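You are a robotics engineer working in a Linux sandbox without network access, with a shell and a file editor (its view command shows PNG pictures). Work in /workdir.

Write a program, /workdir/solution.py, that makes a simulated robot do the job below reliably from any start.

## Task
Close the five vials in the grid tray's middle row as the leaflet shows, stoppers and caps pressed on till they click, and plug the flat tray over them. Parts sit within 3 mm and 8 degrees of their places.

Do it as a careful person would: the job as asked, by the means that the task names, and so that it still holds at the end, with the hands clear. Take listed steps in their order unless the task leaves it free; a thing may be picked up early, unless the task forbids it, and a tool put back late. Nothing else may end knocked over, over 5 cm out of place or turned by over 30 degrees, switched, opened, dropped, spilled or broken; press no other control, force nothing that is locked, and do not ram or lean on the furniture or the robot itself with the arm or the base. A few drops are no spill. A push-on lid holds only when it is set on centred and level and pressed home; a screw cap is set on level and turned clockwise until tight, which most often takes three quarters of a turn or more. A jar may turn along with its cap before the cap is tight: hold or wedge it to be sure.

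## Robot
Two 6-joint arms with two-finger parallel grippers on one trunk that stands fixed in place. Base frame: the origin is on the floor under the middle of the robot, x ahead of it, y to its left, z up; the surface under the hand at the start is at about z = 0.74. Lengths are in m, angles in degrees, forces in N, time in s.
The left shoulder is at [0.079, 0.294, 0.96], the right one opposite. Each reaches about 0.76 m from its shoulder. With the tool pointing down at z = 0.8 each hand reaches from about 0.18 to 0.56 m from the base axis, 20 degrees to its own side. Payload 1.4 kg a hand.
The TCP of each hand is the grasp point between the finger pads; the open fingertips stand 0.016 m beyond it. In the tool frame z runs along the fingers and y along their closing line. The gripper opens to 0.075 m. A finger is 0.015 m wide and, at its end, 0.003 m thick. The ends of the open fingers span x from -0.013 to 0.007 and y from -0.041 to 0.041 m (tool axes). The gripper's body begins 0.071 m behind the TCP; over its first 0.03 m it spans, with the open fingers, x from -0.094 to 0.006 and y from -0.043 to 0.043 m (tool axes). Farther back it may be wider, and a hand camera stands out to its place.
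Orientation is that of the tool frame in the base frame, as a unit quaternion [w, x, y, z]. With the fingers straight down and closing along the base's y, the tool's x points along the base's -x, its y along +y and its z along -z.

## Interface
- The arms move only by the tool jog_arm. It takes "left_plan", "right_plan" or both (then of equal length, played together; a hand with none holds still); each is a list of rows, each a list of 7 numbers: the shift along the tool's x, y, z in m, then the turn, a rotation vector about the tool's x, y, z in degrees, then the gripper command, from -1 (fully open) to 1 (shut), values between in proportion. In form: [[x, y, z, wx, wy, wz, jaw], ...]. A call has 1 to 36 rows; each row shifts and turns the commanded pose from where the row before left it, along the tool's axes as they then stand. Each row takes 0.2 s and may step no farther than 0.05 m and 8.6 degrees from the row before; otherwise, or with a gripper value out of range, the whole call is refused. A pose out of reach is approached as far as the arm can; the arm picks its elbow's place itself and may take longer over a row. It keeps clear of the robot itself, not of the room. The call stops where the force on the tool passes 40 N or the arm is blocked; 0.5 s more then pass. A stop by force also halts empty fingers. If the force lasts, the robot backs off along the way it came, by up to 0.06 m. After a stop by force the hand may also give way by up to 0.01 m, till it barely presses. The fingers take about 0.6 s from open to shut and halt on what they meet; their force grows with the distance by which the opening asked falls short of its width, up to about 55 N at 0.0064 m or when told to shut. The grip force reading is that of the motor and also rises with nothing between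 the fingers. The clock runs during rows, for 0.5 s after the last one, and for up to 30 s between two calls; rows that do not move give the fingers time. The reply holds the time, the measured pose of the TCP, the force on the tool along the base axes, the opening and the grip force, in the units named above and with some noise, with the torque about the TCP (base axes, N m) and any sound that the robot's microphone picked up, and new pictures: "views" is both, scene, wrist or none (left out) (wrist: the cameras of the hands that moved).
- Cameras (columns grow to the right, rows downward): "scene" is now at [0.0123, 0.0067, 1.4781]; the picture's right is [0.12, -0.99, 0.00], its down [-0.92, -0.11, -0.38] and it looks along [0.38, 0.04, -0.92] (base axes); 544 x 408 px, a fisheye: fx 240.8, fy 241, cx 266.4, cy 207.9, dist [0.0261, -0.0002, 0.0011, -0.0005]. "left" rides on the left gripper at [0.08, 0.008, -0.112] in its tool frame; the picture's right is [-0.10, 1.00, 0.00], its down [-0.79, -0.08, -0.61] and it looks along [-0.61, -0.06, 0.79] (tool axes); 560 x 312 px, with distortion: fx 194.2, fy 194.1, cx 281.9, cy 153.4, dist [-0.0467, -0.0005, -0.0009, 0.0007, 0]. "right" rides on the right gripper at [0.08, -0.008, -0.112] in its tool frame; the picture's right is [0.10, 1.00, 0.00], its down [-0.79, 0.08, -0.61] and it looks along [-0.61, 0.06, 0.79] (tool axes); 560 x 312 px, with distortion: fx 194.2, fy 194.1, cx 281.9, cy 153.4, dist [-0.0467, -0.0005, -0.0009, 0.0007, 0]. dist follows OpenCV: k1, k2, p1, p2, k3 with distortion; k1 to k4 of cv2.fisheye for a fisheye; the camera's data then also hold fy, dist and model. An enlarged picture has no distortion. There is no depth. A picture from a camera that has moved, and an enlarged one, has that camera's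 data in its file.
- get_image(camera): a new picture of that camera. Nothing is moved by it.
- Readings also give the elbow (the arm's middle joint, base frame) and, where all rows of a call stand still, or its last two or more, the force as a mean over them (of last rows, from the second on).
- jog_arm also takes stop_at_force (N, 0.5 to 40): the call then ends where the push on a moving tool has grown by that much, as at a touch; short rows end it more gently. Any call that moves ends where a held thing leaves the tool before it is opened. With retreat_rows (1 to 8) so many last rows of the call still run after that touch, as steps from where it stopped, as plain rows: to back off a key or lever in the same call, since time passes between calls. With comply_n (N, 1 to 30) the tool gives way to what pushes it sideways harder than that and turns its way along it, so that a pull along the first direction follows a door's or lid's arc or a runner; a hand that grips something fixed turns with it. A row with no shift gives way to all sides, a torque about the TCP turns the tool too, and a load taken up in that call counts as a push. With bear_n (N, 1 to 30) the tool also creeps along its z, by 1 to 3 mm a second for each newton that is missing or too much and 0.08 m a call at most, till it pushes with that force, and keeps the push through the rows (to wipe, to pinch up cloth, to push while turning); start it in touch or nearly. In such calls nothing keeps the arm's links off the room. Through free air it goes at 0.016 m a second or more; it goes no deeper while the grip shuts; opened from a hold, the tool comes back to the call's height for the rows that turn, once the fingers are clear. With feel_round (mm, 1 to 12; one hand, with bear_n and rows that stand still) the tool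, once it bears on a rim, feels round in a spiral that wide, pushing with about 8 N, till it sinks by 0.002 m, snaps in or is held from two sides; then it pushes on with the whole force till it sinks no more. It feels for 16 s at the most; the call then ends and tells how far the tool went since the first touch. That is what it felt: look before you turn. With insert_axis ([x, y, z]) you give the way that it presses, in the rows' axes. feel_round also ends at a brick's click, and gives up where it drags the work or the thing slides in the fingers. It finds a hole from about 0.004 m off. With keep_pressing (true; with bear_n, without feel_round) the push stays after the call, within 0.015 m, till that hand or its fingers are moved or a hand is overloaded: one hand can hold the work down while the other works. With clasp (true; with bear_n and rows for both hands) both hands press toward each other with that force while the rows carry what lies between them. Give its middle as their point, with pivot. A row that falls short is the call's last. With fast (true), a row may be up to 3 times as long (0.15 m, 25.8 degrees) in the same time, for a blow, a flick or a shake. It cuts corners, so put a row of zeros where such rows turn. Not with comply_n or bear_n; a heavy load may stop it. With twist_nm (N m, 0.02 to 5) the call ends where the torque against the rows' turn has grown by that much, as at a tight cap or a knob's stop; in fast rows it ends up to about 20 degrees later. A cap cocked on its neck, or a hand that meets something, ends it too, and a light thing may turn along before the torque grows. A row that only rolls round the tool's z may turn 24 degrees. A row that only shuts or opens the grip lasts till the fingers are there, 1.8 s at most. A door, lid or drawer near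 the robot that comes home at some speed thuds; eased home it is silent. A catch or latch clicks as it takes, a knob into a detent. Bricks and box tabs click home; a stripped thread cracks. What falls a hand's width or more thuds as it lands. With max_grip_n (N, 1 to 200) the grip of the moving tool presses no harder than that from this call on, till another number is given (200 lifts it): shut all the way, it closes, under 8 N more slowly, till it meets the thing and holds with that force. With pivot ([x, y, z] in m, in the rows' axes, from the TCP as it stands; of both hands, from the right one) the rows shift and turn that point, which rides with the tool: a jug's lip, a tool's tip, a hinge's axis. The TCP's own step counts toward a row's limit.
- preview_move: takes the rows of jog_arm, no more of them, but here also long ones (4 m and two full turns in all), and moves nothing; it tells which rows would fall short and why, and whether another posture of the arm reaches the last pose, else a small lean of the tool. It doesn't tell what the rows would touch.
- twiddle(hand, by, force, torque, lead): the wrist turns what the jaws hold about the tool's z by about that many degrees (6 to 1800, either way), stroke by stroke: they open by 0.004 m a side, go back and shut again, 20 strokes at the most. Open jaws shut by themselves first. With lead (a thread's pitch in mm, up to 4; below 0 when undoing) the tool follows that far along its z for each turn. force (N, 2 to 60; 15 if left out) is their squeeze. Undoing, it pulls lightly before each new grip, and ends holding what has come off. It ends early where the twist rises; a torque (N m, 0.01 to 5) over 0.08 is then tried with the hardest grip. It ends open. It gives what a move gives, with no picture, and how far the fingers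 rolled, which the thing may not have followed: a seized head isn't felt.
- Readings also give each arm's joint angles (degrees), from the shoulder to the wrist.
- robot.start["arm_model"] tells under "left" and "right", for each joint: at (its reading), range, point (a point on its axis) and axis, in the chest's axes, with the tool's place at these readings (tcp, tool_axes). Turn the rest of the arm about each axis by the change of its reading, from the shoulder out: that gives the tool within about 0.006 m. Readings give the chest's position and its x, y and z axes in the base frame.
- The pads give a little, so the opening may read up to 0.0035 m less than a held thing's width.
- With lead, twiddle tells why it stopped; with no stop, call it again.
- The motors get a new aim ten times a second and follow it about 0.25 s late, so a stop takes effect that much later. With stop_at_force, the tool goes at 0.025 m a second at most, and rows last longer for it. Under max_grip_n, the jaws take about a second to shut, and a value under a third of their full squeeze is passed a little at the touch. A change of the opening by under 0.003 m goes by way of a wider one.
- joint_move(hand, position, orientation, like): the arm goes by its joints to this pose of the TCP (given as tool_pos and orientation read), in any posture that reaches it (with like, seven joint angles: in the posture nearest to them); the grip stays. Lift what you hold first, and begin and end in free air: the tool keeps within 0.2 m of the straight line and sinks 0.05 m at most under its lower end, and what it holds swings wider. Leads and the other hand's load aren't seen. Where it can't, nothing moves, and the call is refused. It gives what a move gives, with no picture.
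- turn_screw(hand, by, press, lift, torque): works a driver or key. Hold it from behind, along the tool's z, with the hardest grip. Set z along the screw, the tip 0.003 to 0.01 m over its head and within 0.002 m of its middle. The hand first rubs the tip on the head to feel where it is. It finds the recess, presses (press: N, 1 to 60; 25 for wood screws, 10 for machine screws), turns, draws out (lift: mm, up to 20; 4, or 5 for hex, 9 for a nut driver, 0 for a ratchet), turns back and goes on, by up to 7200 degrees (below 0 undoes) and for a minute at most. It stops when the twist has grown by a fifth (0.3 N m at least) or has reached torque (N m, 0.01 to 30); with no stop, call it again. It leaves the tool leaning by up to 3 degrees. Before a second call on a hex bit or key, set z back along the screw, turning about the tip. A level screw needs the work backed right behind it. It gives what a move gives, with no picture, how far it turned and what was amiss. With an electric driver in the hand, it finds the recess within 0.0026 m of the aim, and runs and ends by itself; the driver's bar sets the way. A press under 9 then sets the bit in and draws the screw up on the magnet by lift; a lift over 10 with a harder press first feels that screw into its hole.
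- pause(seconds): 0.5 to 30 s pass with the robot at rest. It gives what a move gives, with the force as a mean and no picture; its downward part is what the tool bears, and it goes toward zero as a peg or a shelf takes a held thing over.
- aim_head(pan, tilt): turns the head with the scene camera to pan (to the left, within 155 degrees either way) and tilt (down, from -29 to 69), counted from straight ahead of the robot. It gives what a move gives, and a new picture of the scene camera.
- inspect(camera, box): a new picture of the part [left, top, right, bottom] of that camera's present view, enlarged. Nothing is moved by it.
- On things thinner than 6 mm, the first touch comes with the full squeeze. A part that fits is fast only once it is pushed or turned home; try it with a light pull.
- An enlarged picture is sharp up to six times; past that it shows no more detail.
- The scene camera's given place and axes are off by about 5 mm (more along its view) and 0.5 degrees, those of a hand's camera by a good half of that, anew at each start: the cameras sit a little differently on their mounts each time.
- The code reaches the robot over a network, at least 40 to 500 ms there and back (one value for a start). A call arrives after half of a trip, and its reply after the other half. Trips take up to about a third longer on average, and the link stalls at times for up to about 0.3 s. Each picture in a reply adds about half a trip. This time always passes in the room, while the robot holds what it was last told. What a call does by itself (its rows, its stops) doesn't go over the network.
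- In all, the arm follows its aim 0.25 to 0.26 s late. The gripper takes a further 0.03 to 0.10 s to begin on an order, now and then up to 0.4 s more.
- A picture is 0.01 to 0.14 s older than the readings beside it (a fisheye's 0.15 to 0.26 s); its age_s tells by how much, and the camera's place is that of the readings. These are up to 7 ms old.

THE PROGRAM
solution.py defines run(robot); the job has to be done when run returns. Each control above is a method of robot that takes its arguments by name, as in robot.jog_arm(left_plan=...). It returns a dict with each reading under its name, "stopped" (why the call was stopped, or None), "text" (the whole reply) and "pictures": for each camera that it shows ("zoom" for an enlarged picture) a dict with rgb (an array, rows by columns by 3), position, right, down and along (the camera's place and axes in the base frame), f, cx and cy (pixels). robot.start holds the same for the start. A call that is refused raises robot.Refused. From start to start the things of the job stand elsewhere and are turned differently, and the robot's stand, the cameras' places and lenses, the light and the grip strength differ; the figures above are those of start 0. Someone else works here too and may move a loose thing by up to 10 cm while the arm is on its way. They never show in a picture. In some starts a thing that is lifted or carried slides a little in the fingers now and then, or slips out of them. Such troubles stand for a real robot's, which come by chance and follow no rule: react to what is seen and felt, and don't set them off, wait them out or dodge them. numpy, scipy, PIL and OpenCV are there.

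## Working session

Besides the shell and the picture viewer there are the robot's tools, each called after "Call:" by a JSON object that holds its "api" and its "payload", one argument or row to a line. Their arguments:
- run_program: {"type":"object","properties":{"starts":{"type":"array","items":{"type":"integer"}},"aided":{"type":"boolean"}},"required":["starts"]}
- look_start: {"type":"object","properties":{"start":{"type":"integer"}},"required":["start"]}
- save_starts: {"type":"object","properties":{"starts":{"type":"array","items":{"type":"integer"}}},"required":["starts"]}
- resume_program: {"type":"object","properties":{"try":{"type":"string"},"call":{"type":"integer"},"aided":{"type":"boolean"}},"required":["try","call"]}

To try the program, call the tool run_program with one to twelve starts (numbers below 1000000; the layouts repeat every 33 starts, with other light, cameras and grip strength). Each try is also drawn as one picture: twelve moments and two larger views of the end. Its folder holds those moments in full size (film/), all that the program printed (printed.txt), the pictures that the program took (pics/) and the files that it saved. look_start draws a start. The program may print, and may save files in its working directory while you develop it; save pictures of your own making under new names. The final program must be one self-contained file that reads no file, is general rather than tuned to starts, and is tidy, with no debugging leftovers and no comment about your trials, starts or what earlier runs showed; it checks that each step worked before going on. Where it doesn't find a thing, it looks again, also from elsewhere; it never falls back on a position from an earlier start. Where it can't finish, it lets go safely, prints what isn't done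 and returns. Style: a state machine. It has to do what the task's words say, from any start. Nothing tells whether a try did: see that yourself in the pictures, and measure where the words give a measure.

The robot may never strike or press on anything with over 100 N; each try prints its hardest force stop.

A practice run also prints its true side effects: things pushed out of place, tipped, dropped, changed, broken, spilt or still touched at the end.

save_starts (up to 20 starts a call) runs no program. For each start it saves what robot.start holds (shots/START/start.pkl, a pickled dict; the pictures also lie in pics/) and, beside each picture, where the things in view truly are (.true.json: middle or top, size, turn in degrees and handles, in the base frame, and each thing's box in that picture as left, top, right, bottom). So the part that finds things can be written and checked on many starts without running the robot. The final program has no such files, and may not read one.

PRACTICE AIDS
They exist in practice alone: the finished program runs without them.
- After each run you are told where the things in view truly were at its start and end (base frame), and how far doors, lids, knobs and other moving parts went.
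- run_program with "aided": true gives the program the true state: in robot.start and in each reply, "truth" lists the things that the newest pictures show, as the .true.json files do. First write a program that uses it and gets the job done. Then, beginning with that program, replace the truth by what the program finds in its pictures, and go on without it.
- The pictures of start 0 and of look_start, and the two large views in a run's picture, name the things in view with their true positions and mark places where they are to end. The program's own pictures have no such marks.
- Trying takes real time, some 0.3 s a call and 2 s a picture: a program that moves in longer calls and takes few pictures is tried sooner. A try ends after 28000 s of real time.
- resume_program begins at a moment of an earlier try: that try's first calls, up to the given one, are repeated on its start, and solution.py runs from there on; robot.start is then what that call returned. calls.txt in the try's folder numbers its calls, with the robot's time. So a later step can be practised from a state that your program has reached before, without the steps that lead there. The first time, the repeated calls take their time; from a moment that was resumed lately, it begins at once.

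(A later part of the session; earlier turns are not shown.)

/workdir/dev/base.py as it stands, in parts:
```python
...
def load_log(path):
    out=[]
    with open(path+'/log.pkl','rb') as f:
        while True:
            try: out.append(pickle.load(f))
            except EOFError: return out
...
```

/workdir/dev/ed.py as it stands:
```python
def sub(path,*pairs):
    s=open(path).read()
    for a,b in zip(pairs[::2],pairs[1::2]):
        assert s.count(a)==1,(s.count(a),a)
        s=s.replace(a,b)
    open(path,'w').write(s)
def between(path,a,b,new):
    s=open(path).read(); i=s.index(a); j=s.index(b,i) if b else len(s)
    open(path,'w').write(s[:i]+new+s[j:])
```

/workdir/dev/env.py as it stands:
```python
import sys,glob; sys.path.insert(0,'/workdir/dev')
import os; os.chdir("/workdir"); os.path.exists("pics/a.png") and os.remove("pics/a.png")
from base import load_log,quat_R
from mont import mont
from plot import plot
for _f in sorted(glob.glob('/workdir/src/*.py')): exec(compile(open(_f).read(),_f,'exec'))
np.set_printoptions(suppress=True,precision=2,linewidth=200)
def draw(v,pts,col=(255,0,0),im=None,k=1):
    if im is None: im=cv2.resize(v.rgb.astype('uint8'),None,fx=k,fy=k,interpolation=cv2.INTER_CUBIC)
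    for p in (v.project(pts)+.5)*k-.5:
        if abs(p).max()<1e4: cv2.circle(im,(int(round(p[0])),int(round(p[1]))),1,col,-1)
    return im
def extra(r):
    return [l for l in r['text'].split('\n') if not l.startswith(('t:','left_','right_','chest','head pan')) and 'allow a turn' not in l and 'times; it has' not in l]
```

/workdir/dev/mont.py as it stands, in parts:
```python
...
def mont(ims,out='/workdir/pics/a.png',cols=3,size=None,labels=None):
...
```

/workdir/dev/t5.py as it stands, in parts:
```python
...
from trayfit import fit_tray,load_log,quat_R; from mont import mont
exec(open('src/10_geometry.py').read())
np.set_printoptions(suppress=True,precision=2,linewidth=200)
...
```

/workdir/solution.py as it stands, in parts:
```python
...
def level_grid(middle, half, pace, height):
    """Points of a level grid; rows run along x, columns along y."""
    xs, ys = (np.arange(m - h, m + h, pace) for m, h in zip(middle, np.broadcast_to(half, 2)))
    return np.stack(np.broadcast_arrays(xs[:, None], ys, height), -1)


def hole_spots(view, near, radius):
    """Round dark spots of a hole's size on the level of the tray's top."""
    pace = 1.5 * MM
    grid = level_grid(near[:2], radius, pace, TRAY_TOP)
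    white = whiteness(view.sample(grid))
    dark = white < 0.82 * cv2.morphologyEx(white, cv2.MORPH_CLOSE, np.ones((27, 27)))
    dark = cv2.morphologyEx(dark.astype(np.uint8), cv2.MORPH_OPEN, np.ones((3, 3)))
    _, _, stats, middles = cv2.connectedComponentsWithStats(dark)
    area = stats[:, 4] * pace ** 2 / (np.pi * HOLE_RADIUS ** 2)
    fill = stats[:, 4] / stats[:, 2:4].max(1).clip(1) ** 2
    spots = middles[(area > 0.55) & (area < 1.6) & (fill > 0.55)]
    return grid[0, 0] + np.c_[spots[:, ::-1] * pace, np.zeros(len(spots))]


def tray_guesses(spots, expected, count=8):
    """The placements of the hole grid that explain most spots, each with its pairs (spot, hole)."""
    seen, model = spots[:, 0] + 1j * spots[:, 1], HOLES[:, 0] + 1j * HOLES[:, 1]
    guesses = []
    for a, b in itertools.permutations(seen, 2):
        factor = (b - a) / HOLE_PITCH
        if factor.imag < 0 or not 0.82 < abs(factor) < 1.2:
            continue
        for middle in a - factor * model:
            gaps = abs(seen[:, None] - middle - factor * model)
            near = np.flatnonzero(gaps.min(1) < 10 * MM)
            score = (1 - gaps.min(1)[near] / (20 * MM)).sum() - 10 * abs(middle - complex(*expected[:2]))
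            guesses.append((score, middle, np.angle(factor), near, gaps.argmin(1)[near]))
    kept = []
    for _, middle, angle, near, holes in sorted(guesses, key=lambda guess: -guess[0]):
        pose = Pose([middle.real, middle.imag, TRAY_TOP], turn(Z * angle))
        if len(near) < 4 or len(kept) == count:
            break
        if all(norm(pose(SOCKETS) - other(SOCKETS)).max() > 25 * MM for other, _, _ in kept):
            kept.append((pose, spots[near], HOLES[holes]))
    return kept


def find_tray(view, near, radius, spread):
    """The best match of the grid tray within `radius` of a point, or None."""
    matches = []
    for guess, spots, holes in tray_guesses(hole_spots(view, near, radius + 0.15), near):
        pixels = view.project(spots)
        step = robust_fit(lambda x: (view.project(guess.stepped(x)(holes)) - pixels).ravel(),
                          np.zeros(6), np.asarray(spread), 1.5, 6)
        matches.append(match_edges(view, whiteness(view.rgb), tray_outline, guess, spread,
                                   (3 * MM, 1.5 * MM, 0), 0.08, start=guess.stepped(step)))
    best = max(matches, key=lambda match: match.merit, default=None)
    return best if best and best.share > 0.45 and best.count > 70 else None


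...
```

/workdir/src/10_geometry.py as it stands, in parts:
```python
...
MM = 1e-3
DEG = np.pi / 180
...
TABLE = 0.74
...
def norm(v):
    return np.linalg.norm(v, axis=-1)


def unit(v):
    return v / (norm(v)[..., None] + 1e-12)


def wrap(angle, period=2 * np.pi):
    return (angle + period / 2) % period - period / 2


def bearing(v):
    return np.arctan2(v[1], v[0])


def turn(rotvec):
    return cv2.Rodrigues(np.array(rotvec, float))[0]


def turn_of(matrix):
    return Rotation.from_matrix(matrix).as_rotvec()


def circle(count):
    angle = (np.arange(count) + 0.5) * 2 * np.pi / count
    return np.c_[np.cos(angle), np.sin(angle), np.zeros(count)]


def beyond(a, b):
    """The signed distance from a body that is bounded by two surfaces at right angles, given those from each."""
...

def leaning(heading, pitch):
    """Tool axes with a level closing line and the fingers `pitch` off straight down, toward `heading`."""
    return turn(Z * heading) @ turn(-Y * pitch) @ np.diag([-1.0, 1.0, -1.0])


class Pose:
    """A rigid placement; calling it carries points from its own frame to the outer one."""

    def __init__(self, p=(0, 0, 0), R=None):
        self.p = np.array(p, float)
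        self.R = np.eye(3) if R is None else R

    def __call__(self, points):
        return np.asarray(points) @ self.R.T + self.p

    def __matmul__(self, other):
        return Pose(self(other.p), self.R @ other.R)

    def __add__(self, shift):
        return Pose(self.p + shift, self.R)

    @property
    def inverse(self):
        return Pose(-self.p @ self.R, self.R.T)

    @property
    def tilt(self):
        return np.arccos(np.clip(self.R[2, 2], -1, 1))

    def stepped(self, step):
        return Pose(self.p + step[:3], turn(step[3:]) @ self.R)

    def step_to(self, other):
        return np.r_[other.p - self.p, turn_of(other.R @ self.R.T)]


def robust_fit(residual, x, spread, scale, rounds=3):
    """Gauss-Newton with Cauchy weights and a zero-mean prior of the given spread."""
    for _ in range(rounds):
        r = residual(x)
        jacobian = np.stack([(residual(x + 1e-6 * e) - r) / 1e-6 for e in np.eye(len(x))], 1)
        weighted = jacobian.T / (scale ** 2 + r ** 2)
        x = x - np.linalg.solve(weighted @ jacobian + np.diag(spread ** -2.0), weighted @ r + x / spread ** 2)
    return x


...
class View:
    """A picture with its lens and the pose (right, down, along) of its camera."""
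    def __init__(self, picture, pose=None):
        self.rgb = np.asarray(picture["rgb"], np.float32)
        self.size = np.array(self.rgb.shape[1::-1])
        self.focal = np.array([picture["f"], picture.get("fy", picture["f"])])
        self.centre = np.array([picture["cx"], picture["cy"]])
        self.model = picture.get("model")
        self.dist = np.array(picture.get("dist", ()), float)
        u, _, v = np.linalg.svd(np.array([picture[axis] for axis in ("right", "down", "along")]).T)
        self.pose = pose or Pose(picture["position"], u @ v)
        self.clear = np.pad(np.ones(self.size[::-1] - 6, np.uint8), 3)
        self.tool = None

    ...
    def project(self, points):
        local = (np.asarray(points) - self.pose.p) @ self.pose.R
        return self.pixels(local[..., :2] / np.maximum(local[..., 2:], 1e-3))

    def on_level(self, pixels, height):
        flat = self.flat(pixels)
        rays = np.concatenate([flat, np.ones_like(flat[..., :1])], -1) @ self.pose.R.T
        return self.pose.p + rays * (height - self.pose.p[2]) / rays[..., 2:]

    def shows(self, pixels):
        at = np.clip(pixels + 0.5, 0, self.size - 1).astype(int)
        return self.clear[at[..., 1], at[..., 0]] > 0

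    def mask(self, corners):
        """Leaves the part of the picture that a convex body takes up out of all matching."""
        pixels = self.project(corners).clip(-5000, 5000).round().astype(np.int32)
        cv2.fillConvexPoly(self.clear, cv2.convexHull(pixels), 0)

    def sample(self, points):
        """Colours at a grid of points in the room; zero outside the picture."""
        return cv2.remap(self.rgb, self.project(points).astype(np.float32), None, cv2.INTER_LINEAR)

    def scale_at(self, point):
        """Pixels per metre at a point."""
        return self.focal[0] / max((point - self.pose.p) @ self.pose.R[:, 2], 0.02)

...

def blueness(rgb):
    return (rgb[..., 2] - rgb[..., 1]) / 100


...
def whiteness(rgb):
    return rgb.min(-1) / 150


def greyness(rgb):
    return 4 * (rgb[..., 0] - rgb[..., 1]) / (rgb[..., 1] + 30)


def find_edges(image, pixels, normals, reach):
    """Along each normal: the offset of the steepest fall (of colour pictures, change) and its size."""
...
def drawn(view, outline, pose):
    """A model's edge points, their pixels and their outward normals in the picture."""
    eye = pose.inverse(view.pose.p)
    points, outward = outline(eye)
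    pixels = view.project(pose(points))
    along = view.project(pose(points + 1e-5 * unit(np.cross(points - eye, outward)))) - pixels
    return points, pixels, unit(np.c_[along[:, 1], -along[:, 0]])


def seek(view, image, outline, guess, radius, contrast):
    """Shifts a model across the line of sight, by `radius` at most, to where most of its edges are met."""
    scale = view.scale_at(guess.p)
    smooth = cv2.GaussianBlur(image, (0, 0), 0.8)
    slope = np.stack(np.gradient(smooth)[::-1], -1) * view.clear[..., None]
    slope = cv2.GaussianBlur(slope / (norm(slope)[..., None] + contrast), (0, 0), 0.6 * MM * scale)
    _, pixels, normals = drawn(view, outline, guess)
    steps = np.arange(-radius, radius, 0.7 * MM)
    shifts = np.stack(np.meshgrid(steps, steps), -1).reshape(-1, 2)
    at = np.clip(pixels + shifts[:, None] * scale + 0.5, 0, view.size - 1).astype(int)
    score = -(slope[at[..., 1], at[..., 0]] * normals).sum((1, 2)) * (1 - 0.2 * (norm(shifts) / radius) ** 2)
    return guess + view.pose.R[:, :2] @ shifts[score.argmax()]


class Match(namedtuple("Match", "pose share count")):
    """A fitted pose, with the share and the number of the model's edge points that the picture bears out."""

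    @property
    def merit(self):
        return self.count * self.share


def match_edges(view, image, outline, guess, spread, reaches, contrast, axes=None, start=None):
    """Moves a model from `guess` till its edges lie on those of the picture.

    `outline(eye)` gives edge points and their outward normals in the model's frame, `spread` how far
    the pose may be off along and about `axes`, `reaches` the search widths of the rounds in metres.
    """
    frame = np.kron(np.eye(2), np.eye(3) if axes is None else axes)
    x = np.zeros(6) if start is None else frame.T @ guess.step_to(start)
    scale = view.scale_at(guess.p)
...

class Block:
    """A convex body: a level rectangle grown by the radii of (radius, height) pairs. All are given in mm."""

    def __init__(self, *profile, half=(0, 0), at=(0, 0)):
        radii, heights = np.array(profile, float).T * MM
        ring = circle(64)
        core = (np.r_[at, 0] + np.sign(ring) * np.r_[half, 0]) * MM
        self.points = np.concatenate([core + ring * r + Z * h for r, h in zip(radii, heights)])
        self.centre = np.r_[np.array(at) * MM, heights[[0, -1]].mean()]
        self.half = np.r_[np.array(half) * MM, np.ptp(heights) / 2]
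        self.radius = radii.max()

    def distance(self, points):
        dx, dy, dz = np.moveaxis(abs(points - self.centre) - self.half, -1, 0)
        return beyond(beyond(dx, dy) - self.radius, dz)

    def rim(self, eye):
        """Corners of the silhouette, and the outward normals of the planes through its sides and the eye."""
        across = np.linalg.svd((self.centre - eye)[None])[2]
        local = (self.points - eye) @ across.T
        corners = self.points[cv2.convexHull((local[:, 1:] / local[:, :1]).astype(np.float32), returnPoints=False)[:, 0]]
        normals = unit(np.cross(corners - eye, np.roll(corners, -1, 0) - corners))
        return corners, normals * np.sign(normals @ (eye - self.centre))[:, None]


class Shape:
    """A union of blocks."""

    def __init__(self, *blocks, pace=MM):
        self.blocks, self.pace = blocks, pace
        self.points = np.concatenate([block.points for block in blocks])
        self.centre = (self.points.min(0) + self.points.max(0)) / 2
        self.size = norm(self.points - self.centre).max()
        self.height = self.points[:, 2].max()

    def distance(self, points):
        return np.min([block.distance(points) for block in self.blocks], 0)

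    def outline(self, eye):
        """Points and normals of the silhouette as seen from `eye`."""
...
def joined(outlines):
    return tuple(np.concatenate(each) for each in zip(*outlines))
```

View /workdir/pics/a.png

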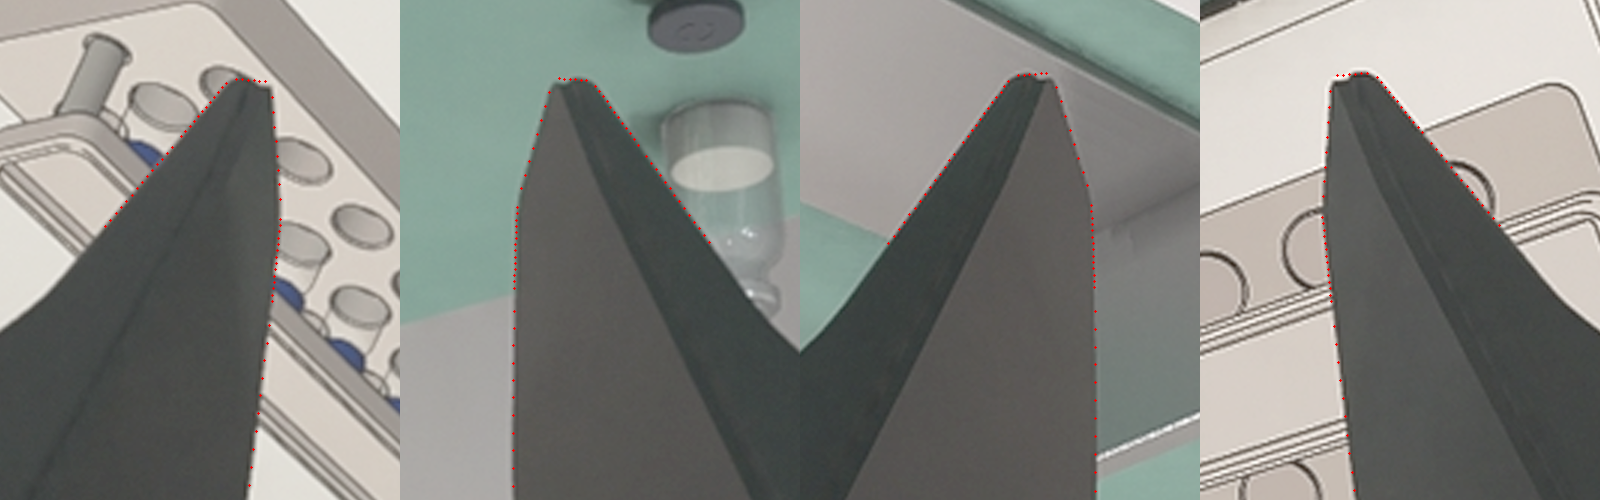

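```bash
cd /workdir && python3 - <<'E'
import sys; sys.path.insert(0,'dev')
from ed import *
g='src/10_geometry.py'
between(g,'def bearing(v):','def circle(','''def bearing(v):
    return np.arctan2(v[..., 1], v[..., 0])


def turn(rotvec):
    return Rotation.from_rotvec(np.array(rotvec).reshape(-1, 3)).as_matrix().reshape(np.shape(rotvec) + (3,))


def turn_of(matrix):
    return Rotation.from_matrix(matrix.reshape(-1, 3, 3)).as_rotvec().reshape(matrix.shape[:-1])


def combinations(*values):
    """One flat array for each list of values; together they run through every combination."""
    return [each.ravel() for each in np.meshgrid(*values, indexing="ij")]


''')
between(g,'def leaning(','def robust_fit(','''class Pose:
    """A rigid placement, or an array of them; calling it carries points from its own frame to the outer one."""

    def __init__(self, p=(0.0, 0.0, 0.0), R=np.eye(3)):
        count = np.broadcast_shapes(np.shape(p)[:-1], np.shape(R)[:-2])
        self.p, self.R = np.zeros(count + (3,)) + p, np.zeros(count + (3, 3)) + R

    @staticmethod
    def stack(poses):
        return Pose(np.concatenate([pose.p.reshape(-1, 3) for pose in poses]),
                    np.concatenate([pose.R.reshape(-1, 3, 3) for pose in poses]))

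    def __call__(self, points):
        return points @ self.R.swapaxes(-1, -2) + (self.p if np.ndim(points) == 1 else self.p[..., None, :])

    def __matmul__(self, other):
        return Pose((self.R @ other.p[..., None])[..., 0] + self.p, self.R @ other.R)

    def __add__(self, shift):
        return Pose(self.p + shift, self.R)

    def __getitem__(self, index):
        return Pose(self.p[index], self.R[index])

    def __len__(self):
        return len(self.p)

    @property
    def inverse(self):
        return Pose(R=self.R.swapaxes(-1, -2)) @ Pose(-self.p)

    @property
    def axis(self):
        return self.R[..., 2]

    @property
    def tilt(self):
        return np.arccos(np.clip(self.R[..., 2, 2], -1, 1))

    def stepped(self, step):
        return Pose(self.p + step[..., :3], turn(step[..., 3:]) @ self.R)

    def step_to(self, other):
        return np.concatenate([other.p - self.p, turn_of(other.R @ self.R.swapaxes(-1, -2))], -1)


def spun(axis, angle):
    return Pose(R=turn(np.multiply.outer(angle, axis)))


def leaning(heading, pitch):
    """The tool with a level closing line and the fingers `pitch` off straight down, toward `heading`."""
    return spun(Z, heading) @ spun(Y, np.pi - pitch)


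''')
between(g,'def seek(','class Match(','''def seek(view, image, outline, poses, pace, contrast):
    """Of an array of like poses, `pace` apart, the one at which most of a model's edges are met."""
    middle = poses[len(poses) // 2]
    points, pixels, normals = drawn(view, outline, middle)
    few = slice(None, None, 1 + len(points) // 100)
    slope = np.stack(np.gradient(cv2.GaussianBlur(image, (0, 0), 0.8))[::-1], -1) * view.clear[..., None]
    slope = cv2.GaussianBlur(slope / (norm(slope)[..., None] + contrast), (0, 0), 0.8 * pace * view.scale_at(middle.p))
    scores = []
    for first in range(0, len(poses), 5000):
        at = np.clip(view.project(poses[first:first + 5000](points[few])) + 0.5, 0, view.size - 1).astype(int)
        scores.append(-(slope[at[..., 1], at[..., 0]] * normals[few]).sum((1, 2)))
    return poses[np.concatenate(scores).argmax()]


def spread_out(pose, axes, radius, pace):
    """Copies of a pose, shifted over a disc in the plane of the first two axes."""
    steps = np.arange(-(radius // pace), radius // pace + 1) * pace
    shifts = np.stack(combinations(steps, steps), -1)
    return pose + shifts[norm(shifts) <= radius] @ axes[:, :2].T


''')
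sub(g,'''    def __init__(self, *blocks, pace=MM):
        self.blocks, self.pace = blocks, pace
''','''    def __init__(self, *blocks, pace=0.7 * MM):
        self.blocks, self.pace = blocks, pace
''','''def blueness(rgb):''','''def blueness(rgb):''','''    def mask(self, corners):
        """Leaves the part of the picture that a convex body takes up out of all matching."""
        pixels = self.project(corners).clip(-5000, 5000).round().astype(np.int32)
        cv2.fillConvexPoly(self.clear, cv2.convexHull(pixels), 0)
''','''    def mask(self, corners, border=0):
        """Leaves the part of the picture that a convex body takes up, and `border` pixels more, out of all matching."""
        hull = cv2.convexHull(self.project(corners).clip(-5000, 5000).round().astype(np.int32))
        cv2.fillConvexPoly(self.clear, hull, 0)
        cv2.polylines(self.clear, [hull], True, 0, 2 * border + 1)

    def hide(self, shape, pose, border=2):
        for block in shape.blocks:
            self.mask(pose(block.points), border)
''')
E
cat > src/20_models.py <<'E'


# ---------------------------------------------------------------- shapes

STOPPER = Shape(Block((5.5, 0), (6.25, 1), (6.25, 9)), Block((9.5, 9), (9.5, 12.4), (8.9, 13)))
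CAP = Shape(Block((12.8, 0), (12.8, 10.5), (12.5, 13.1), (11.7, 13.9)))
VIAL = Shape(Block((11, 0), (12.4, 1.5), (12.4, 32), (11.5, 35.5), (8, 40)), Block((8, 40), (8, 44)),
             Block((9.5, 44), (10, 44.5), (10, 47.3), (9.3, 48)), pace=MM)
VIAL_LIP = Shape(VIAL.blocks[-1])
POWDER = Shape(Block((10.4, 1.5), (11.2, 2.5), (11.2, 13.2)), pace=MM)

POSTS = [Shape(Block((2.2, 0), (2.8, 0.6), (2.8, 10.3), at=(x, 0)), Block((6, 10.3), (6, 52.4), at=(x, 0)), pace=2 * MM)
         for x in (-122, 122)]
SLAB = Block((4.6, 52.3), (8.1, 53.8), (9.6, 57.3), (9.6, 64), (8.1, 67.5), (4.6, 69), half=(127.4, 17.5))
COVER = Shape(SLAB, *POSTS[0].blocks, *POSTS[1].blocks, pace=3 * MM)
PIN_LENGTH = 10.3 * MM

STAND = Shape(Block((0.5, 0), (0.5, 2), half=(90, 40)),
              *(Block((0.5, 2), (0.5, 57), half=(3.5, 34.5), at=(x, 0)) for x in (-75.5, 75.5)), pace=4 * MM)
LEAFLET = Shape(Block((1, 0), (1, 305), half=(1, 213)), pace=8 * MM)
LEAFLET_LEAN = spun(Y, 30.5 * DEG)
TRUNK = Shape(Block((20, 0), (20, 1020), half=(115, 340)), Block((20, 1020), (20, 1600), half=(90, 120)))

TRAY = Shape(Block((8, -28), (8, 0), half=(129, 56)))
TRAY_HALF = np.array([137, 64]) * MM
TRAY_TOP = TABLE + 28 * MM
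HOLE_PITCH = 44 * MM
HOLE_RADIUS = 13 * MM
HOLES = np.array([[i * HOLE_PITCH, j * 38 * MM, 0] for j in (0, -1, 1) for i in range(-2, 3)])
SOCKETS = np.array([[-122, 0, 0], [122, 0, 0]]) * MM


def vial_outline(eye):
    return joined([shape.outline(eye) for shape in (VIAL, VIAL_LIP, POWDER)])


def straight_edge(a, b, count):
    return np.linspace(a, b, count + 2)[1:-1]


def across_sight(points, tangents, outward, eye):
    """Normals of edges that are square to the line of sight, on the side of `outward`."""
    normals = unit(np.cross(points - eye, tangents))
    return normals * np.sign((normals * outward).sum(-1))[:, None]


def tray_outline(eye):
    """Edges of the grid tray's top face; the normals point from white to dark."""
    out = np.tile(circle(16), (len(HOLES), 1))
    bore = np.repeat(HOLES, 16, 0) + out * HOLE_RADIUS
    chamfer_seen = ((eye - bore) * (Z - out)).sum(1) > 0
    points, normals = [bore + np.where(chamfer_seen[:, None], -Z, out) * MM], [-out]
    for axis, side in itertools.product((0, 1), (-1, 1)):
        normal, along = np.eye(3)[axis] * side, np.eye(3)[1 - axis] * (TRAY_HALF[1 - axis] - 8 * MM)
        middle = normal * (TRAY_HALF[axis] - 0.3 * MM) - Z * 0.3 * MM
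        points.append(straight_edge(middle - along, middle + along, 12 + 14 * axis))
        normals.append(np.tile(normal, (len(points[-1]), 1)))
    points, normals = np.concatenate(points), np.concatenate(normals)
    return points, across_sight(points, np.cross(Z, normals), normals, eye)


# ---------------------------------------------------------------- the hand, in the tool's frame

FULLY_OPEN = 75 * MM
FINGER_TIP = 16 * MM
FINGER_FLAT = 6.5 * MM
FINGER_EDGE = np.array([[-21.6, 0, -4], [-9.4, 0, 11], [-4.5, 0, 16],
                        [6.3, 1.2, 16], [6.3, 2.8, 16], [6.5, 4.2, 7], [6.5, 6.2, -4]]) * MM


def finger_flare(back):
    """The x of a finger's flared edge, `back` behind its tip."""
    return np.interp(back, np.array([0, 36, 62, 90]) * MM, np.array([-4.5, -35, -82, -94]) * MM)


def finger_thickness(back):
    return np.interp(back, np.array([0, 33, 66, 90]) * MM, np.array([2.8, 9, 30, 30]) * MM)


def finger_section(opening, side, back, margin=0.0, count=2):
    return np.stack(combinations(np.linspace(finger_flare(back) - margin, FINGER_FLAT + margin, count),
                                 side * (opening / 2 + np.array([-margin, finger_thickness(back) + margin])),
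                                 [FINGER_TIP - back]), -1)


def finger_slabs(opening, margin):
    """Corners of the convex pieces of both fingers."""
    backs = np.array([0, 33, 48, 62, 88]) * MM - margin
    return [np.concatenate([finger_section(opening, side, back, margin) for back in pair])
            for side in (-1, 1) for pair in zip(backs, backs[1:])]


def fingertips_outline(eye):
    parts = []
    for side in (-1, 1):
        corners, out = (FINGER_EDGE + Y * FULLY_OPEN / 2) * [1, side, 1], Y * side
        for first, count, outward in ((0, 20, -out), (1, 12, -out), (3, 6, Z), (4, 14, out), (5, 14, out)):
            a, b = corners[first:first + 2]
            points = straight_edge(a, b, count)
            parts.append((points, across_sight(points, b - a, outward, eye)))
    return joined(parts)


def hand_balls(opening):
    """Centres and radii of balls that stand for the hand; they grow toward the wrist, whose place is less sure."""
    fingers = [finger_section(opening, side, back * MM, count=2 + back // 20)
               for side in (-1, 1) for back in (0, 7, 14, 22, 32, 42, 52, 64, 86)]
    body = np.stack(combinations(np.linspace(-94, 6, 4), np.linspace(-48, 48, 4), [-71, -101]), -1) * MM
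    motors = [[-44, 0, z, 36] for z in (-120, -150, -180)]
    camera = [[x, 0, -122, 12] for x in (10, 30, 50, 70)] + [[88, y, -122, 16] for y in (-8, 8)]
    balls = np.r_[np.pad(np.concatenate(fingers + [body]), ((0, 0), (0, 1))), np.array(motors + camera) * MM]
    return balls[:, :3], balls[:, 3] + MM + 0.025 * norm(balls[:, :3] - Z * FINGER_TIP)


def pad_point(pitch, depth):
    """The middle of a leaning pad's level section, `depth` above its lowest corner."""
    pad = np.concatenate([finger_section(0, 0, back, count=60) for back in np.arange(0, 30, 0.25) * MM])
    height = leaning(0, pitch)(pad)[:, 2]
    return pad[abs(height - height.min() - depth) < 0.2 * MM].mean(0)
E
cat > src/25_kinds.py <<'E'


# ---------------------------------------------------------------- the parts and their grips

# Arrays: the tool's poses in the part's frame, the widths between the pads, and how unwelcome each grip is.
Grips = namedtuple("Grips", "poses widths costs")
Thing = namedtuple("Thing", "shape pose")


def round_grips(width, height, depth):
    """Grips across a round part, at every slant to its axis; upright parts are best taken at a small slant."""
    slants = np.arange(-180, 180, 5) * DEG
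    slants = np.r_[slants, np.array([42.5, 47.5]) * DEG]
    pads = np.array([pad_point(np.clip(wrap(slant, np.pi), -30 * DEG, 50 * DEG), depth * MM) for slant in slants])
    poses = leaning(0, slants) @ Pose(-pads) + Z * height * MM
    return Grips(poses, np.full(len(poses), width * MM), np.minimum(((slants - 15 * DEG) / (40 * DEG)) ** 2, 1))


def cover_grips():
    """Grips on the rim, as one holds a plate, and grips on a post, to turn the cover over."""
    along, depth, angle, roll = combinations(np.arange(-99, 100, 11) * MM, np.array([11, 15]) * MM,
                                             np.arange(20, 161, 10) * DEG, [-np.pi / 2, np.pi / 2])
    tips = np.c_[along, depth - 27 * MM, np.full(len(along), SLAB.centre[2])]
    rim = leaning(angle, np.pi / 2) @ spun(Z, roll) @ Pose([-MM, 0, -FINGER_TIP]) + tips
    heading, pitch = combinations(np.arange(0, 360, 15) * DEG, np.arange(-30, 61, 10) * DEG)
    pads = np.array([pad_point(each, 14 * MM) for each in pitch])
    post = spun(X, np.pi) @ leaning(heading, pitch) @ Pose(-pads) + (SOCKETS[0] + Z * 27 * MM)
    poses = Pose.stack([rim, post])
    widths = np.r_[np.full(len(rim), 16.5 * MM), np.full(len(post), 12 * MM)]
    costs = np.r_[(along / (70 * MM)) ** 2 + 0.3 * (depth < 13 * MM), 1 + 0.3 * np.cos(heading) ** 2]
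    centres, radii = hand_balls(30 * MM)
    free = (COVER.distance(poses(centres)) - radii).min(1) > 0
    return Grips(poses[free], widths[free], costs[free])


class Kind:
    """What the program knows of one kind of part.

    Heights are those of the part's foot over the tray's top: where it first meets its seat, and where it is home.
    `rests` are the tilts at which it lies still on the table.
    """

    def __init__(self, name, shape, feature, contrast, grips, entry, home, rests, outline=None, symmetry=36):
        self.name, self.shape, self.feature, self.contrast, self.grips = name, shape, feature, contrast, grips
        self.entry, self.home = entry * MM, home * MM
        self.outline = outline or shape.outline
        self.turns = spun(Z, np.arange(symmetry) * 2 * np.pi / symmetry)
        self.rests = [self.resting(tilt * DEG) for tilt in rests]

    def resting(self, tilt):
        """The part's pose on a surface at the origin, its middle over it."""
        pose = spun(X, tilt) @ Pose(-self.shape.centre)
        return pose + Z * -pose(self.shape.points)[:, 2].min()

    def way_out(self, tools):
        """The shift that takes open fingers clear of the part."""
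        if self.shape is COVER:
            return -35 * MM * tools.axis
        return Z * (self.shape.height / 2 + 18 * MM)


VIALS = Kind("vial", VIAL, greyness, 0.04, round_grips(24.8, 28.5, 7), 0, -16, (0, 90), vial_outline)
STOPPERS = Kind("stopper", STOPPER, darkness, 0.05, round_grips(19, 11, 5), 32, 23, (0, 90))
CAPS = Kind("cap", CAP, blueness, 0.06, round_grips(25.7, 8, 5.5), 36, 25.7, (0, 90))
COVERS = Kind("cover", COVER, greyness, 0.12, cover_grips(), 0, -PIN_LENGTH / MM, (90, 180), symmetry=2)
SMALL_PARTS = (VIALS, STOPPERS, CAPS)
E
cat > src/27_survey.py <<'E'


# ---------------------------------------------------------------- finding things on the table

def level_grid(middle, half, pace, height):
    """Points of a level grid; rows run along x, columns along y."""
    xs, ys = (np.arange(m - h, m + h, pace) for m, h in zip(middle, np.broadcast_to(half, 2)))
    return np.stack(np.broadcast_arrays(xs[:, None], ys, height), -1)


def opened(mask, size):
    return cv2.morphologyEx(mask.astype(np.uint8), cv2.MORPH_OPEN, cv2.getStructuringElement(cv2.MORPH_ELLIPSE, (size, size)))


def hole_spots(view, near, radius):
    """Round dark spots of a hole's size on the level of the tray's top."""
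    pace = 1.5 * MM
    grid = level_grid(near[:2], radius, pace, TRAY_TOP)
    white = whiteness(view.sample(grid))
    dark = opened(white < 0.82 * cv2.morphologyEx(white, cv2.MORPH_CLOSE, np.ones((27, 27))), 3)
    _, _, stats, middles = cv2.connectedComponentsWithStats(dark)
    area = stats[:, 4] * pace ** 2 / (np.pi * HOLE_RADIUS ** 2)
    fill = stats[:, 4] / stats[:, 2:4].max(1).clip(1) ** 2
    spots = middles[(area > 0.55) & (area < 1.6) & (fill > 0.55)]
    return grid[0, 0] + np.c_[spots[:, ::-1] * pace, np.zeros(len(spots))]


def tray_guesses(spots, expected, count=8):
    """The placements of the hole grid that explain most spots, each with its pairs (spot, hole)."""
    seen, model = spots[:, 0] + 1j * spots[:, 1], HOLES[:, 0] + 1j * HOLES[:, 1]
    guesses = []
    for a, b in itertools.permutations(seen, 2):
        factor = (b - a) / HOLE_PITCH
        if factor.imag < 0 or not 0.82 < abs(factor) < 1.2:
            continue
        for middle in a - factor * model:
            gaps = abs(seen[:, None] - middle - factor * model)
            near = np.flatnonzero(gaps.min(1) < 10 * MM)
            score = (1 - gaps.min(1)[near] / (20 * MM)).sum() - 10 * abs(middle - complex(*expected[:2]))
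            guesses.append((score, middle, np.angle(factor), near, gaps.argmin(1)[near]))
    kept = []
    for _, middle, angle, near, holes in sorted(guesses, key=lambda guess: -guess[0]):
        if len(near) < 4 or len(kept) == count:
            break
        pose = spun(Z, angle) + [middle.real, middle.imag, TRAY_TOP]
        if all(norm(pose(SOCKETS) - other(SOCKETS)).max() > 25 * MM for other, _, _ in kept):
            kept.append((pose, spots[near], HOLES[holes]))
    return kept


def find_tray(view, near, radius, spread):
    """The best match of the grid tray within `radius` of a point, or None."""
    matches, white = [], whiteness(view.rgb)
    for guess, spots, holes in tray_guesses(hole_spots(view, near, radius + 0.15), near):
        pixels = view.project(spots)
        step = robust_fit(lambda x: (view.project(guess.stepped(x)(holes)) - pixels).ravel(),
                          np.zeros(6), np.asarray(spread), 1.5, 6)
        matches.append(match_edges(view, white, tray_outline, guess, spread,
                                   (3 * MM, 1.5 * MM, 0), 0.08, start=guess.stepped(step)))
    best = best_of(matches)
    return best if best.share > 0.45 and best.count > 70 else None


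class TableMap(View):
    """Pictures from one place, redrawn as if the camera looked straight down; later ones replace earlier ones."""
    PACE = 1.25 * MM
    ON_TABLE = np.array([0.03, 0.03, 1e-4, 1e-3, 1e-3, 0.2])

    def __init__(self, views, middle, half):
        grid = level_grid(middle, half, self.PACE, TABLE)
        rgb, seen = views[0].sample(grid), views[0].shows(views[0].project(grid))
        coarse = rgb.copy()
        for view in views[1:]:
            part = view.shows(view.project(grid))
            fine = view.sample(grid)[part]
            rgb[part] = fine * np.median((coarse[part][::7] + 1) / (fine[::7] + 1), 0)
        eye = views[0].pose.p
        cy, cx, f = (eye - grid[0, 0]) / self.PACE
        super().__init__({"rgb": rgb, "f": f, "cx": cx, "cy": cy, "position": eye, "right": Y, "down": X, "along": -Z})
        self.grid = grid
        self.clear &= seen
        self.compare_with_table()

    def compare_with_table(self):
        """Gives each pixel its colour relative to the bare table near it, and marks what is not table."""
        logs = np.log(cv2.GaussianBlur(self.rgb, (0, 0), 0.8) + 8)
        green = (logs[..., 1] - logs[..., 0] > 0.08) & (logs[..., 1] > logs[..., 2] - 0.1) & (self.clear > 0)
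        table = np.median(logs[green][::11], 0) if green.sum() > 500 else np.zeros(3)
        for _ in range(2):
            self.light = (logs - table)[..., 1]
            self.red, _, self.blue = np.moveaxis(logs - table, 2, 0) - self.light
            bare = (np.hypot(self.red, self.blue) < 0.12) & (self.light > -0.6) & (self.clear > 0)
            sums = cv2.resize(np.dstack([logs, bare]) * bare[..., None], None, fx=1 / 8, fy=1 / 8, interpolation=cv2.INTER_AREA)
            sums = cv2.GaussianBlur(sums, (0, 0), 5) + 0.01 * sums.mean((0, 1)) + 1e-9
            table = cv2.resize(sums[..., :3] / sums[..., 3:], bare.shape[::-1])
        self.bare = opened(bare, 3) > 0
        self.top = np.zeros_like(self.clear)
        for patch in sorted(self.patches(opened(bare, 9), 0.01), key=len)[-1:]:
            cv2.fillConvexPoly(self.top, cv2.convexHull(patch.astype(np.int32)), 1)

    def patches(self, mask, least, most=np.inf):
        """Pixels of the connected parts of a mask whose areas lie between the bounds."""
        _, labels, stats, _ = cv2.connectedComponentsWithStats(mask.astype(np.uint8) & self.clear)
        return [np.argwhere(labels[top:top + height, left:left + width] == label)[:, ::-1] + [left, top]
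                for label, (left, top, width, height, area) in enumerate(stats)
                if label and least < area * self.PACE ** 2 < most]

    def find_cover(self, white):
        """Tries the cover upright, on either side and upside down on every long white patch."""
        image, matches = greyness(self.rgb) + self.light, []
        for patch in self.patches(opened((self.light + self.red > white - 0.25) & ~self.bare, 5) & self.top, 15e-4, 0.03):
            middle, sides, angle = cv2.minAreaRect(patch.astype(np.float32))
            yaw = -angle * DEG + (np.pi / 2 if sides[0] > sides[1] else 0)
            for tilt, lift in ((0, 4 * MM), (90, 0), (-90, 0), (180, 0), (165, 0), (-165, 0)) if max(sides) * self.PACE > 0.2 else ():
                pose = spun(Z, yaw) @ COVERS.resting(tilt * DEG) + Z * (TABLE + lift)
                face = np.r_[pose(SLAB.centre)[:2], pose(SLAB.points)[:, 2].max() - 6 * MM]
                guess = pose + (self.on_level(middle, face[2]) - face)
                matches.append(match_edges(self, image, COVER.outline, guess, [0.03, 0.03, 3 * MM, 0.08, 0.08, 0.1],
                                           (10 * MM, 5 * MM, 3 * MM, 0), 0.15, centre=COVER.centre))
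        best = best_of(matches)
        return best.pose if best.share > 0.4 else None

    def find_stand(self):
        places = self.grid[::3, ::3][(opened(~self.bare, 25) & self.top)[::3, ::3] > 0]
        left = cv2.distanceTransform(1 - opened(~self.bare & self.clear & self.top, 7), cv2.DIST_L2, 3) * self.PACE
        places = places[self.value(left, places) < 45 * MM]
        if not len(places):
            return None
        image = greyness(self.rgb)
        guess = seek(self, image, STAND.outline, Pose(places), 4 * MM, 0.05)
        match = match_edges(self, image, STAND.outline, guess, self.ON_TABLE, (6 * MM, 3 * MM, 0), 0.12)
        return match.pose if match.share > 0.4 else None

    def value(self, image, points):
        at = np.clip(self.project(points) + 0.5, 0, self.size - 1).astype(int)
        return image[at[..., 1], at[..., 0]]

    def find_parts(self, white):
        near_top = cv2.dilate(self.top, np.ones((9, 9)))
        grey = (abs(self.blue) < 0.35) & ~self.bare
        marks = ((CAPS, self.blue > 0.45, 350, 1000, 7), (STOPPERS, grey & (self.light < -0.55), 170, 520, 9),
                 (VIALS, grey & (self.light + self.red > white - 0.42), 230, 800, 12))
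        things = []
        for kind, mask, least, most, height in marks:
            image = kind.feature(self.rgb)
            for patch in self.patches(opened(mask, 7) & near_top, least * MM ** 2, most * MM ** 2):
                guess = Pose(self.on_level(patch.mean(0), TABLE + height * MM) - Z * height * MM)
                match = match_edges(self, image, kind.shape.outline, guess, self.ON_TABLE * [1, 1, 1, 1, 1, 1e-3],
                                    (4 * MM, 0), 2 * kind.contrast)
                DEBUG.append((kind.name, match, len(patch) * 1.25 ** 2))
                if match.share > 0.4:
                    things.append(Thing(kind.shape, match.pose))
                    self.hide(*things[-1], 3)
        return things

    def find_clutter(self):
        """Upright cylinders round all that is neither table nor a known thing, and tall boxes for the large."""
        things, eye = [], self.pose.p
        for patch in self.patches(opened(~self.bare & self.clear & self.top, 7), 2.5e-4):
            points = self.on_level(patch, TABLE)
            frame = spun(Z, bearing(points.mean(0) - eye)) + [*eye[:2], TABLE]
            local = frame.inverse(points)
            (near, right, _), (far, left, _) = local.min(0), local.max(0)
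            radius = (left - right) / 2
            if radius < 55 * MM:
                height = max(1.3 * (far - near - 2 * radius) / far * (eye[2] - TABLE), 10 * MM) + 6 * MM
                block = Block((radius / MM + 2, 0), (radius / MM + 2, height / MM))
                things.append(Thing(Shape(block), frame @ Pose([near + radius, left - radius, 0])))
            else:
                middle, sides, angle = cv2.minAreaRect((points[:, :2] / MM).astype(np.float32))
                block = Block((1, 0), (1, min(max(sides), 280)), half=np.array(sides) / 2)
                things.append(Thing(Shape(block), spun(Z, angle * DEG) + [middle[0] * MM, middle[1] * MM, TABLE]))
        return things


def find_leaflet(view, tray):
    """The board that stands behind the tray, or None."""
    image = whiteness(view.rgb)
    feet = spread_out(Pose([tray.p[0] + 0.13, tray.p[1], TABLE]), np.eye(3), 0.22, 7 * MM)
    match = best_of(match_edges(view, image, LEAFLET.outline,
                                seek(view, image, LEAFLET.outline, feet @ spun(Z, yaw) @ LEAFLET_LEAN, 7 * MM, 0.05),
                                TableMap.ON_TABLE, (20 * MM, 10 * MM, 0), 0.08) for yaw in np.arange(-15, 16, 5) * DEG)
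    return match.pose if match.share > 0.35 else None


DEBUG = []
E
python3 - <<'E'
import sys; sys.path.insert(0,'/workdir/dev')
from ed import *
g='/workdir/src/10_geometry.py'
between(g,'def match_edges(','class Block:','''def best_of(matches):
    return max(matches, key=lambda match: match.merit, default=Match(None, 0.0, 0))


def match_edges(view, image, outline, guess, spread, reaches, contrast, axes=np.eye(3), start=None, centre=np.zeros(3)):
    """Moves a model from `guess`, or from `start`, till its edges lie on those of the picture.

    `outline(eye)` gives edge points and their outward normals in the model's frame. `spread` tells how far
    `guess` may be off along `axes` and about them at the model's `centre`; `reaches` are the rounds' search widths.
    """
    frame, pivot, back = np.kron(np.eye(2), axes), guess @ Pose(centre), Pose(-centre)
    x = np.zeros(6) if start is None else frame.T @ pivot.step_to(start @ Pose(centre))
    scale = view.scale_at(pivot.p)
    share, count = 0.0, 0
    for reach in reaches:
        reach = max(2.0, np.ceil(reach * scale))
        points, pixels, normals = drawn(view, outline, pivot.stepped(frame @ x) @ back)
        keep = view.shows(pixels)
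        if keep.sum() < 12:
            return Match(guess, 0.0, 0)
        points, pixels, normals = points[keep] - centre, pixels[keep], normals[keep]
        offset, size = find_edges(image, pixels, normals, reach)
        found, edges = size > contrast, pixels + normals * offset[:, None]

        def residual(trial):
            moved = view.project(pivot.stepped(frame @ trial)(points[found]))
            return ((moved - edges[found]) * normals[found]).sum(1)

        x = robust_fit(residual, x, np.asarray(spread) / 3, reach / 4)
        count = int((abs(residual(x)) < max(0.8, 0.2 * MM * scale)).sum())
        share = count / len(points)
    return Match(pivot.stepped(frame @ x) @ back, share, count)


''')
sub(g,'''    points, outward = outline(eye)
''','''    points, outward = outline(eye)
    ahead = (pose(points) - view.pose.p) @ view.pose.axis > 15 * MM
    points, outward = points[ahead], outward[ahead]
''')
E
cd /workdir; cat > dev/t9.py <<'E'
from env import *
import time
ims=[]
for s in [int(a) for a in sys.argv[1:]] or (0,1,2,3,4,5,7,8,9,10,14,16):
    L=load_log(f'runs/005_start{s}'); t0=time.time(); DEBUG.clear()
    V=[View(L[2][2]['pictures']['scene'])]+[View(r['pictures']['zoom']) for n,k,r in L[3:9]]
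    M=TableMap(V,[0.56,-0.03],[0.41,0.63]); t1=time.time()
    T=find_tray(M,np.array([.55,0,TRAY_TOP]),0.25,M.ON_TABLE).pose; white=np.median(M.value(M.light+M.red,T(HOLES+[.022,.019,0]))); th=[Thing(TRAY,T)]; M.hide(TRAY,T); t2=time.time()
    V[0].hide(TRAY,T,0); lf=find_leaflet(V[0],T); th.append(Thing(LEAFLET,lf)); M.hide(LEAFLET,lf,4); t3=time.time()
    c=M.find_cover(white); t4=time.time()
    if c is not None: th.append(Thing(COVER,c)); M.hide(COVER,c)
    st=M.find_stand(); t5=time.time()
    if st is not None: th.append(Thing(STAND,st)); M.hide(STAND,st)
    P=M.find_parts(white); C=M.find_clutter(); t6=time.time()
    t=[t for n,k,r in L for t in r.get('truth',[]) if 'cover' in t['name']][0]; tt=[t for n,k,r in L for t in r.get('truth',[]) if 'grid' in t['name']][0]
    print(s,'white',round(white,2),[sum(p.shape is k.shape for p in P) for k in SMALL_PARTS],len(C),'cover',c is not None and ((c(COVER.centre)-t['centre']-(T.p-tt['centre'])*[1,1,0])*1e3,round(c.tilt/DEG),t['tilt']),np.diff([t0,t1,t2,t3,t4,t5,t6]).round(1),{k.name:(min([round(m.share,2) for n,m,a in DEBUG if n==k.name],default=0),[int(f([a for n,m,a in DEBUG if n==k.name],default=0)) for f in (min,max)]) for k in SMALL_PARTS})
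    im=M.rgb.clip(0,255).astype('uint8'); im[M.top==0]//=2
    for x,col in [(x,(255,0,0)) for x in th+P]+[(x,(255,0,255)) for x in C]: draw(M,x.pose(x.shape.outline(x.pose.inverse(M.pose.p))[0]),col,im)
    ims.append(im[::-1,::-1])
mont(ims,cols=3,size=660)
E
mv src/30_arm.py dev/old_arm.py; python3 dev/t9.py
```

```text
0 white 0.67 [3, 6, 5] 11 cover (array([ 1.07, -1.48,  0.83]), 180, 180) [0.7 0.1 0.3 0.1 0.1 0.1] {'vial': (0.1, [284, 442]), 'stopper': (0.38, [203, 443]), 'cap': (0.89, [621, 692])}
1 white 0.88 [2, 6, 5] 13 cover (array([ 1.22, -4.9 ,  0.23]), 90, 90) [0.7 0.1 0.3 0.1 0.1 0.1] {'vial': (0.19, [251, 406]), 'stopper': (0.08, [318, 417]), 'cap': (0.89, [639, 798])}
2 white 0.86 [2, 5, 5] 12 cover (array([ 1.76, -3.57,  2.03]), 4, 0) [0.7 0.1 0.3 0.1 0.1 0.1] {'vial': (0.22, [239, 735]), 'stopper': (0.11, [334, 390]), 'cap': (0.93, [695, 798])}
3 white 0.81 [2, 5, 5] 13 cover (array([ 1.7 , -4.44,  4.2 ]), 7, 3) [0.6 0.1 0.3 0.1 0.1 0.1] {'vial': (0.19, [242, 529]), 'stopper': (0.01, [192, 417]), 'cap': (0.89, [640, 701])}
4 white 0.81 [4, 5, 5] 11 cover (array([-7.84, -0.28,  5.74]), 1, 0) [0.6 0.1 0.3 0.2 0.1 0.1] {'vial': (0.23, [253, 551]), 'stopper': (0.22, [193, 423]), 'cap': (0.84, [600, 651])}
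5 white 0.87 [0, 4, 5] 16 cover (array([-1.85, -5.98,  2.23]), 4, 0) [0.6 0.1 0.3 0.1 0.1 0.1] {'vial': (0, [0, 0]), 'stopper': (0.21, [209, 409]), 'cap': (0.71, [596, 645])}
7 white 0.75 [4, 5, 5] 11 cover (array([-4.07,  4.29,  4.47]), 1, 0) [0.6 0.1 0.3 0.1 0.1 0.1] {'vial': (0.32, [250, 421]), 'stopper': (0.2, [173, 417]), 'cap': (0.83, [576, 620])}
8 white 0.56 [5, 5, 5] 10 cover (array([-5.83, -0.29,  9.31]), 180, 180) [0.6 0.1 0.3 0.1 0.1 0.1] {'vial': (0.15, [275, 409]), 'stopper': (0.21, [195, 439]), 'cap': (0.97, [625, 679])}
9 white 0.61 [5, 5, 5] 8 cover (array([ -0.87, -10.07,  -1.72]), 164, 164) [0.6 0.1 0.3 0.1 0.1 0.1] {'vial': (0.05, [276, 528]), 'stopper': (0.74, [306, 385]), 'cap': (0.89, [592, 646])}
10 white 0.82 [2, 5, 5] 11 cover (array([ 1.11, -1.3 ,  1.8 ]), 3, 2) [0.6 0.1 0.3 0.1 0.1 0.1] {'vial': (0.96, [300, 307]), 'stopper': (0.86, [342, 379]), 'cap': (0.91, [678, 743])}
14 white 0.72 [3, 5, 5] 10 cover (array([-1.89, -2.77,  2.73]), 4, 2) [0.6 0.1 0.3 0.1 0.1 0.1] {'vial': (0.95, [285, 350]), 'stopper': (0.77, [346, 400]), 'cap': (0.91, [596, 781])}
16 white 0.84 [3, 6, 5] 11 cover (array([ 2.47, -1.28,  0.11]), 90, 90) [0.6 0.1 0.3 0.1 0.1 0.1] {'vial': (0.26, [234, 654]), 'stopper': (0.46, [339, 406]), 'cap': (0.89, [645, 706])}
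```

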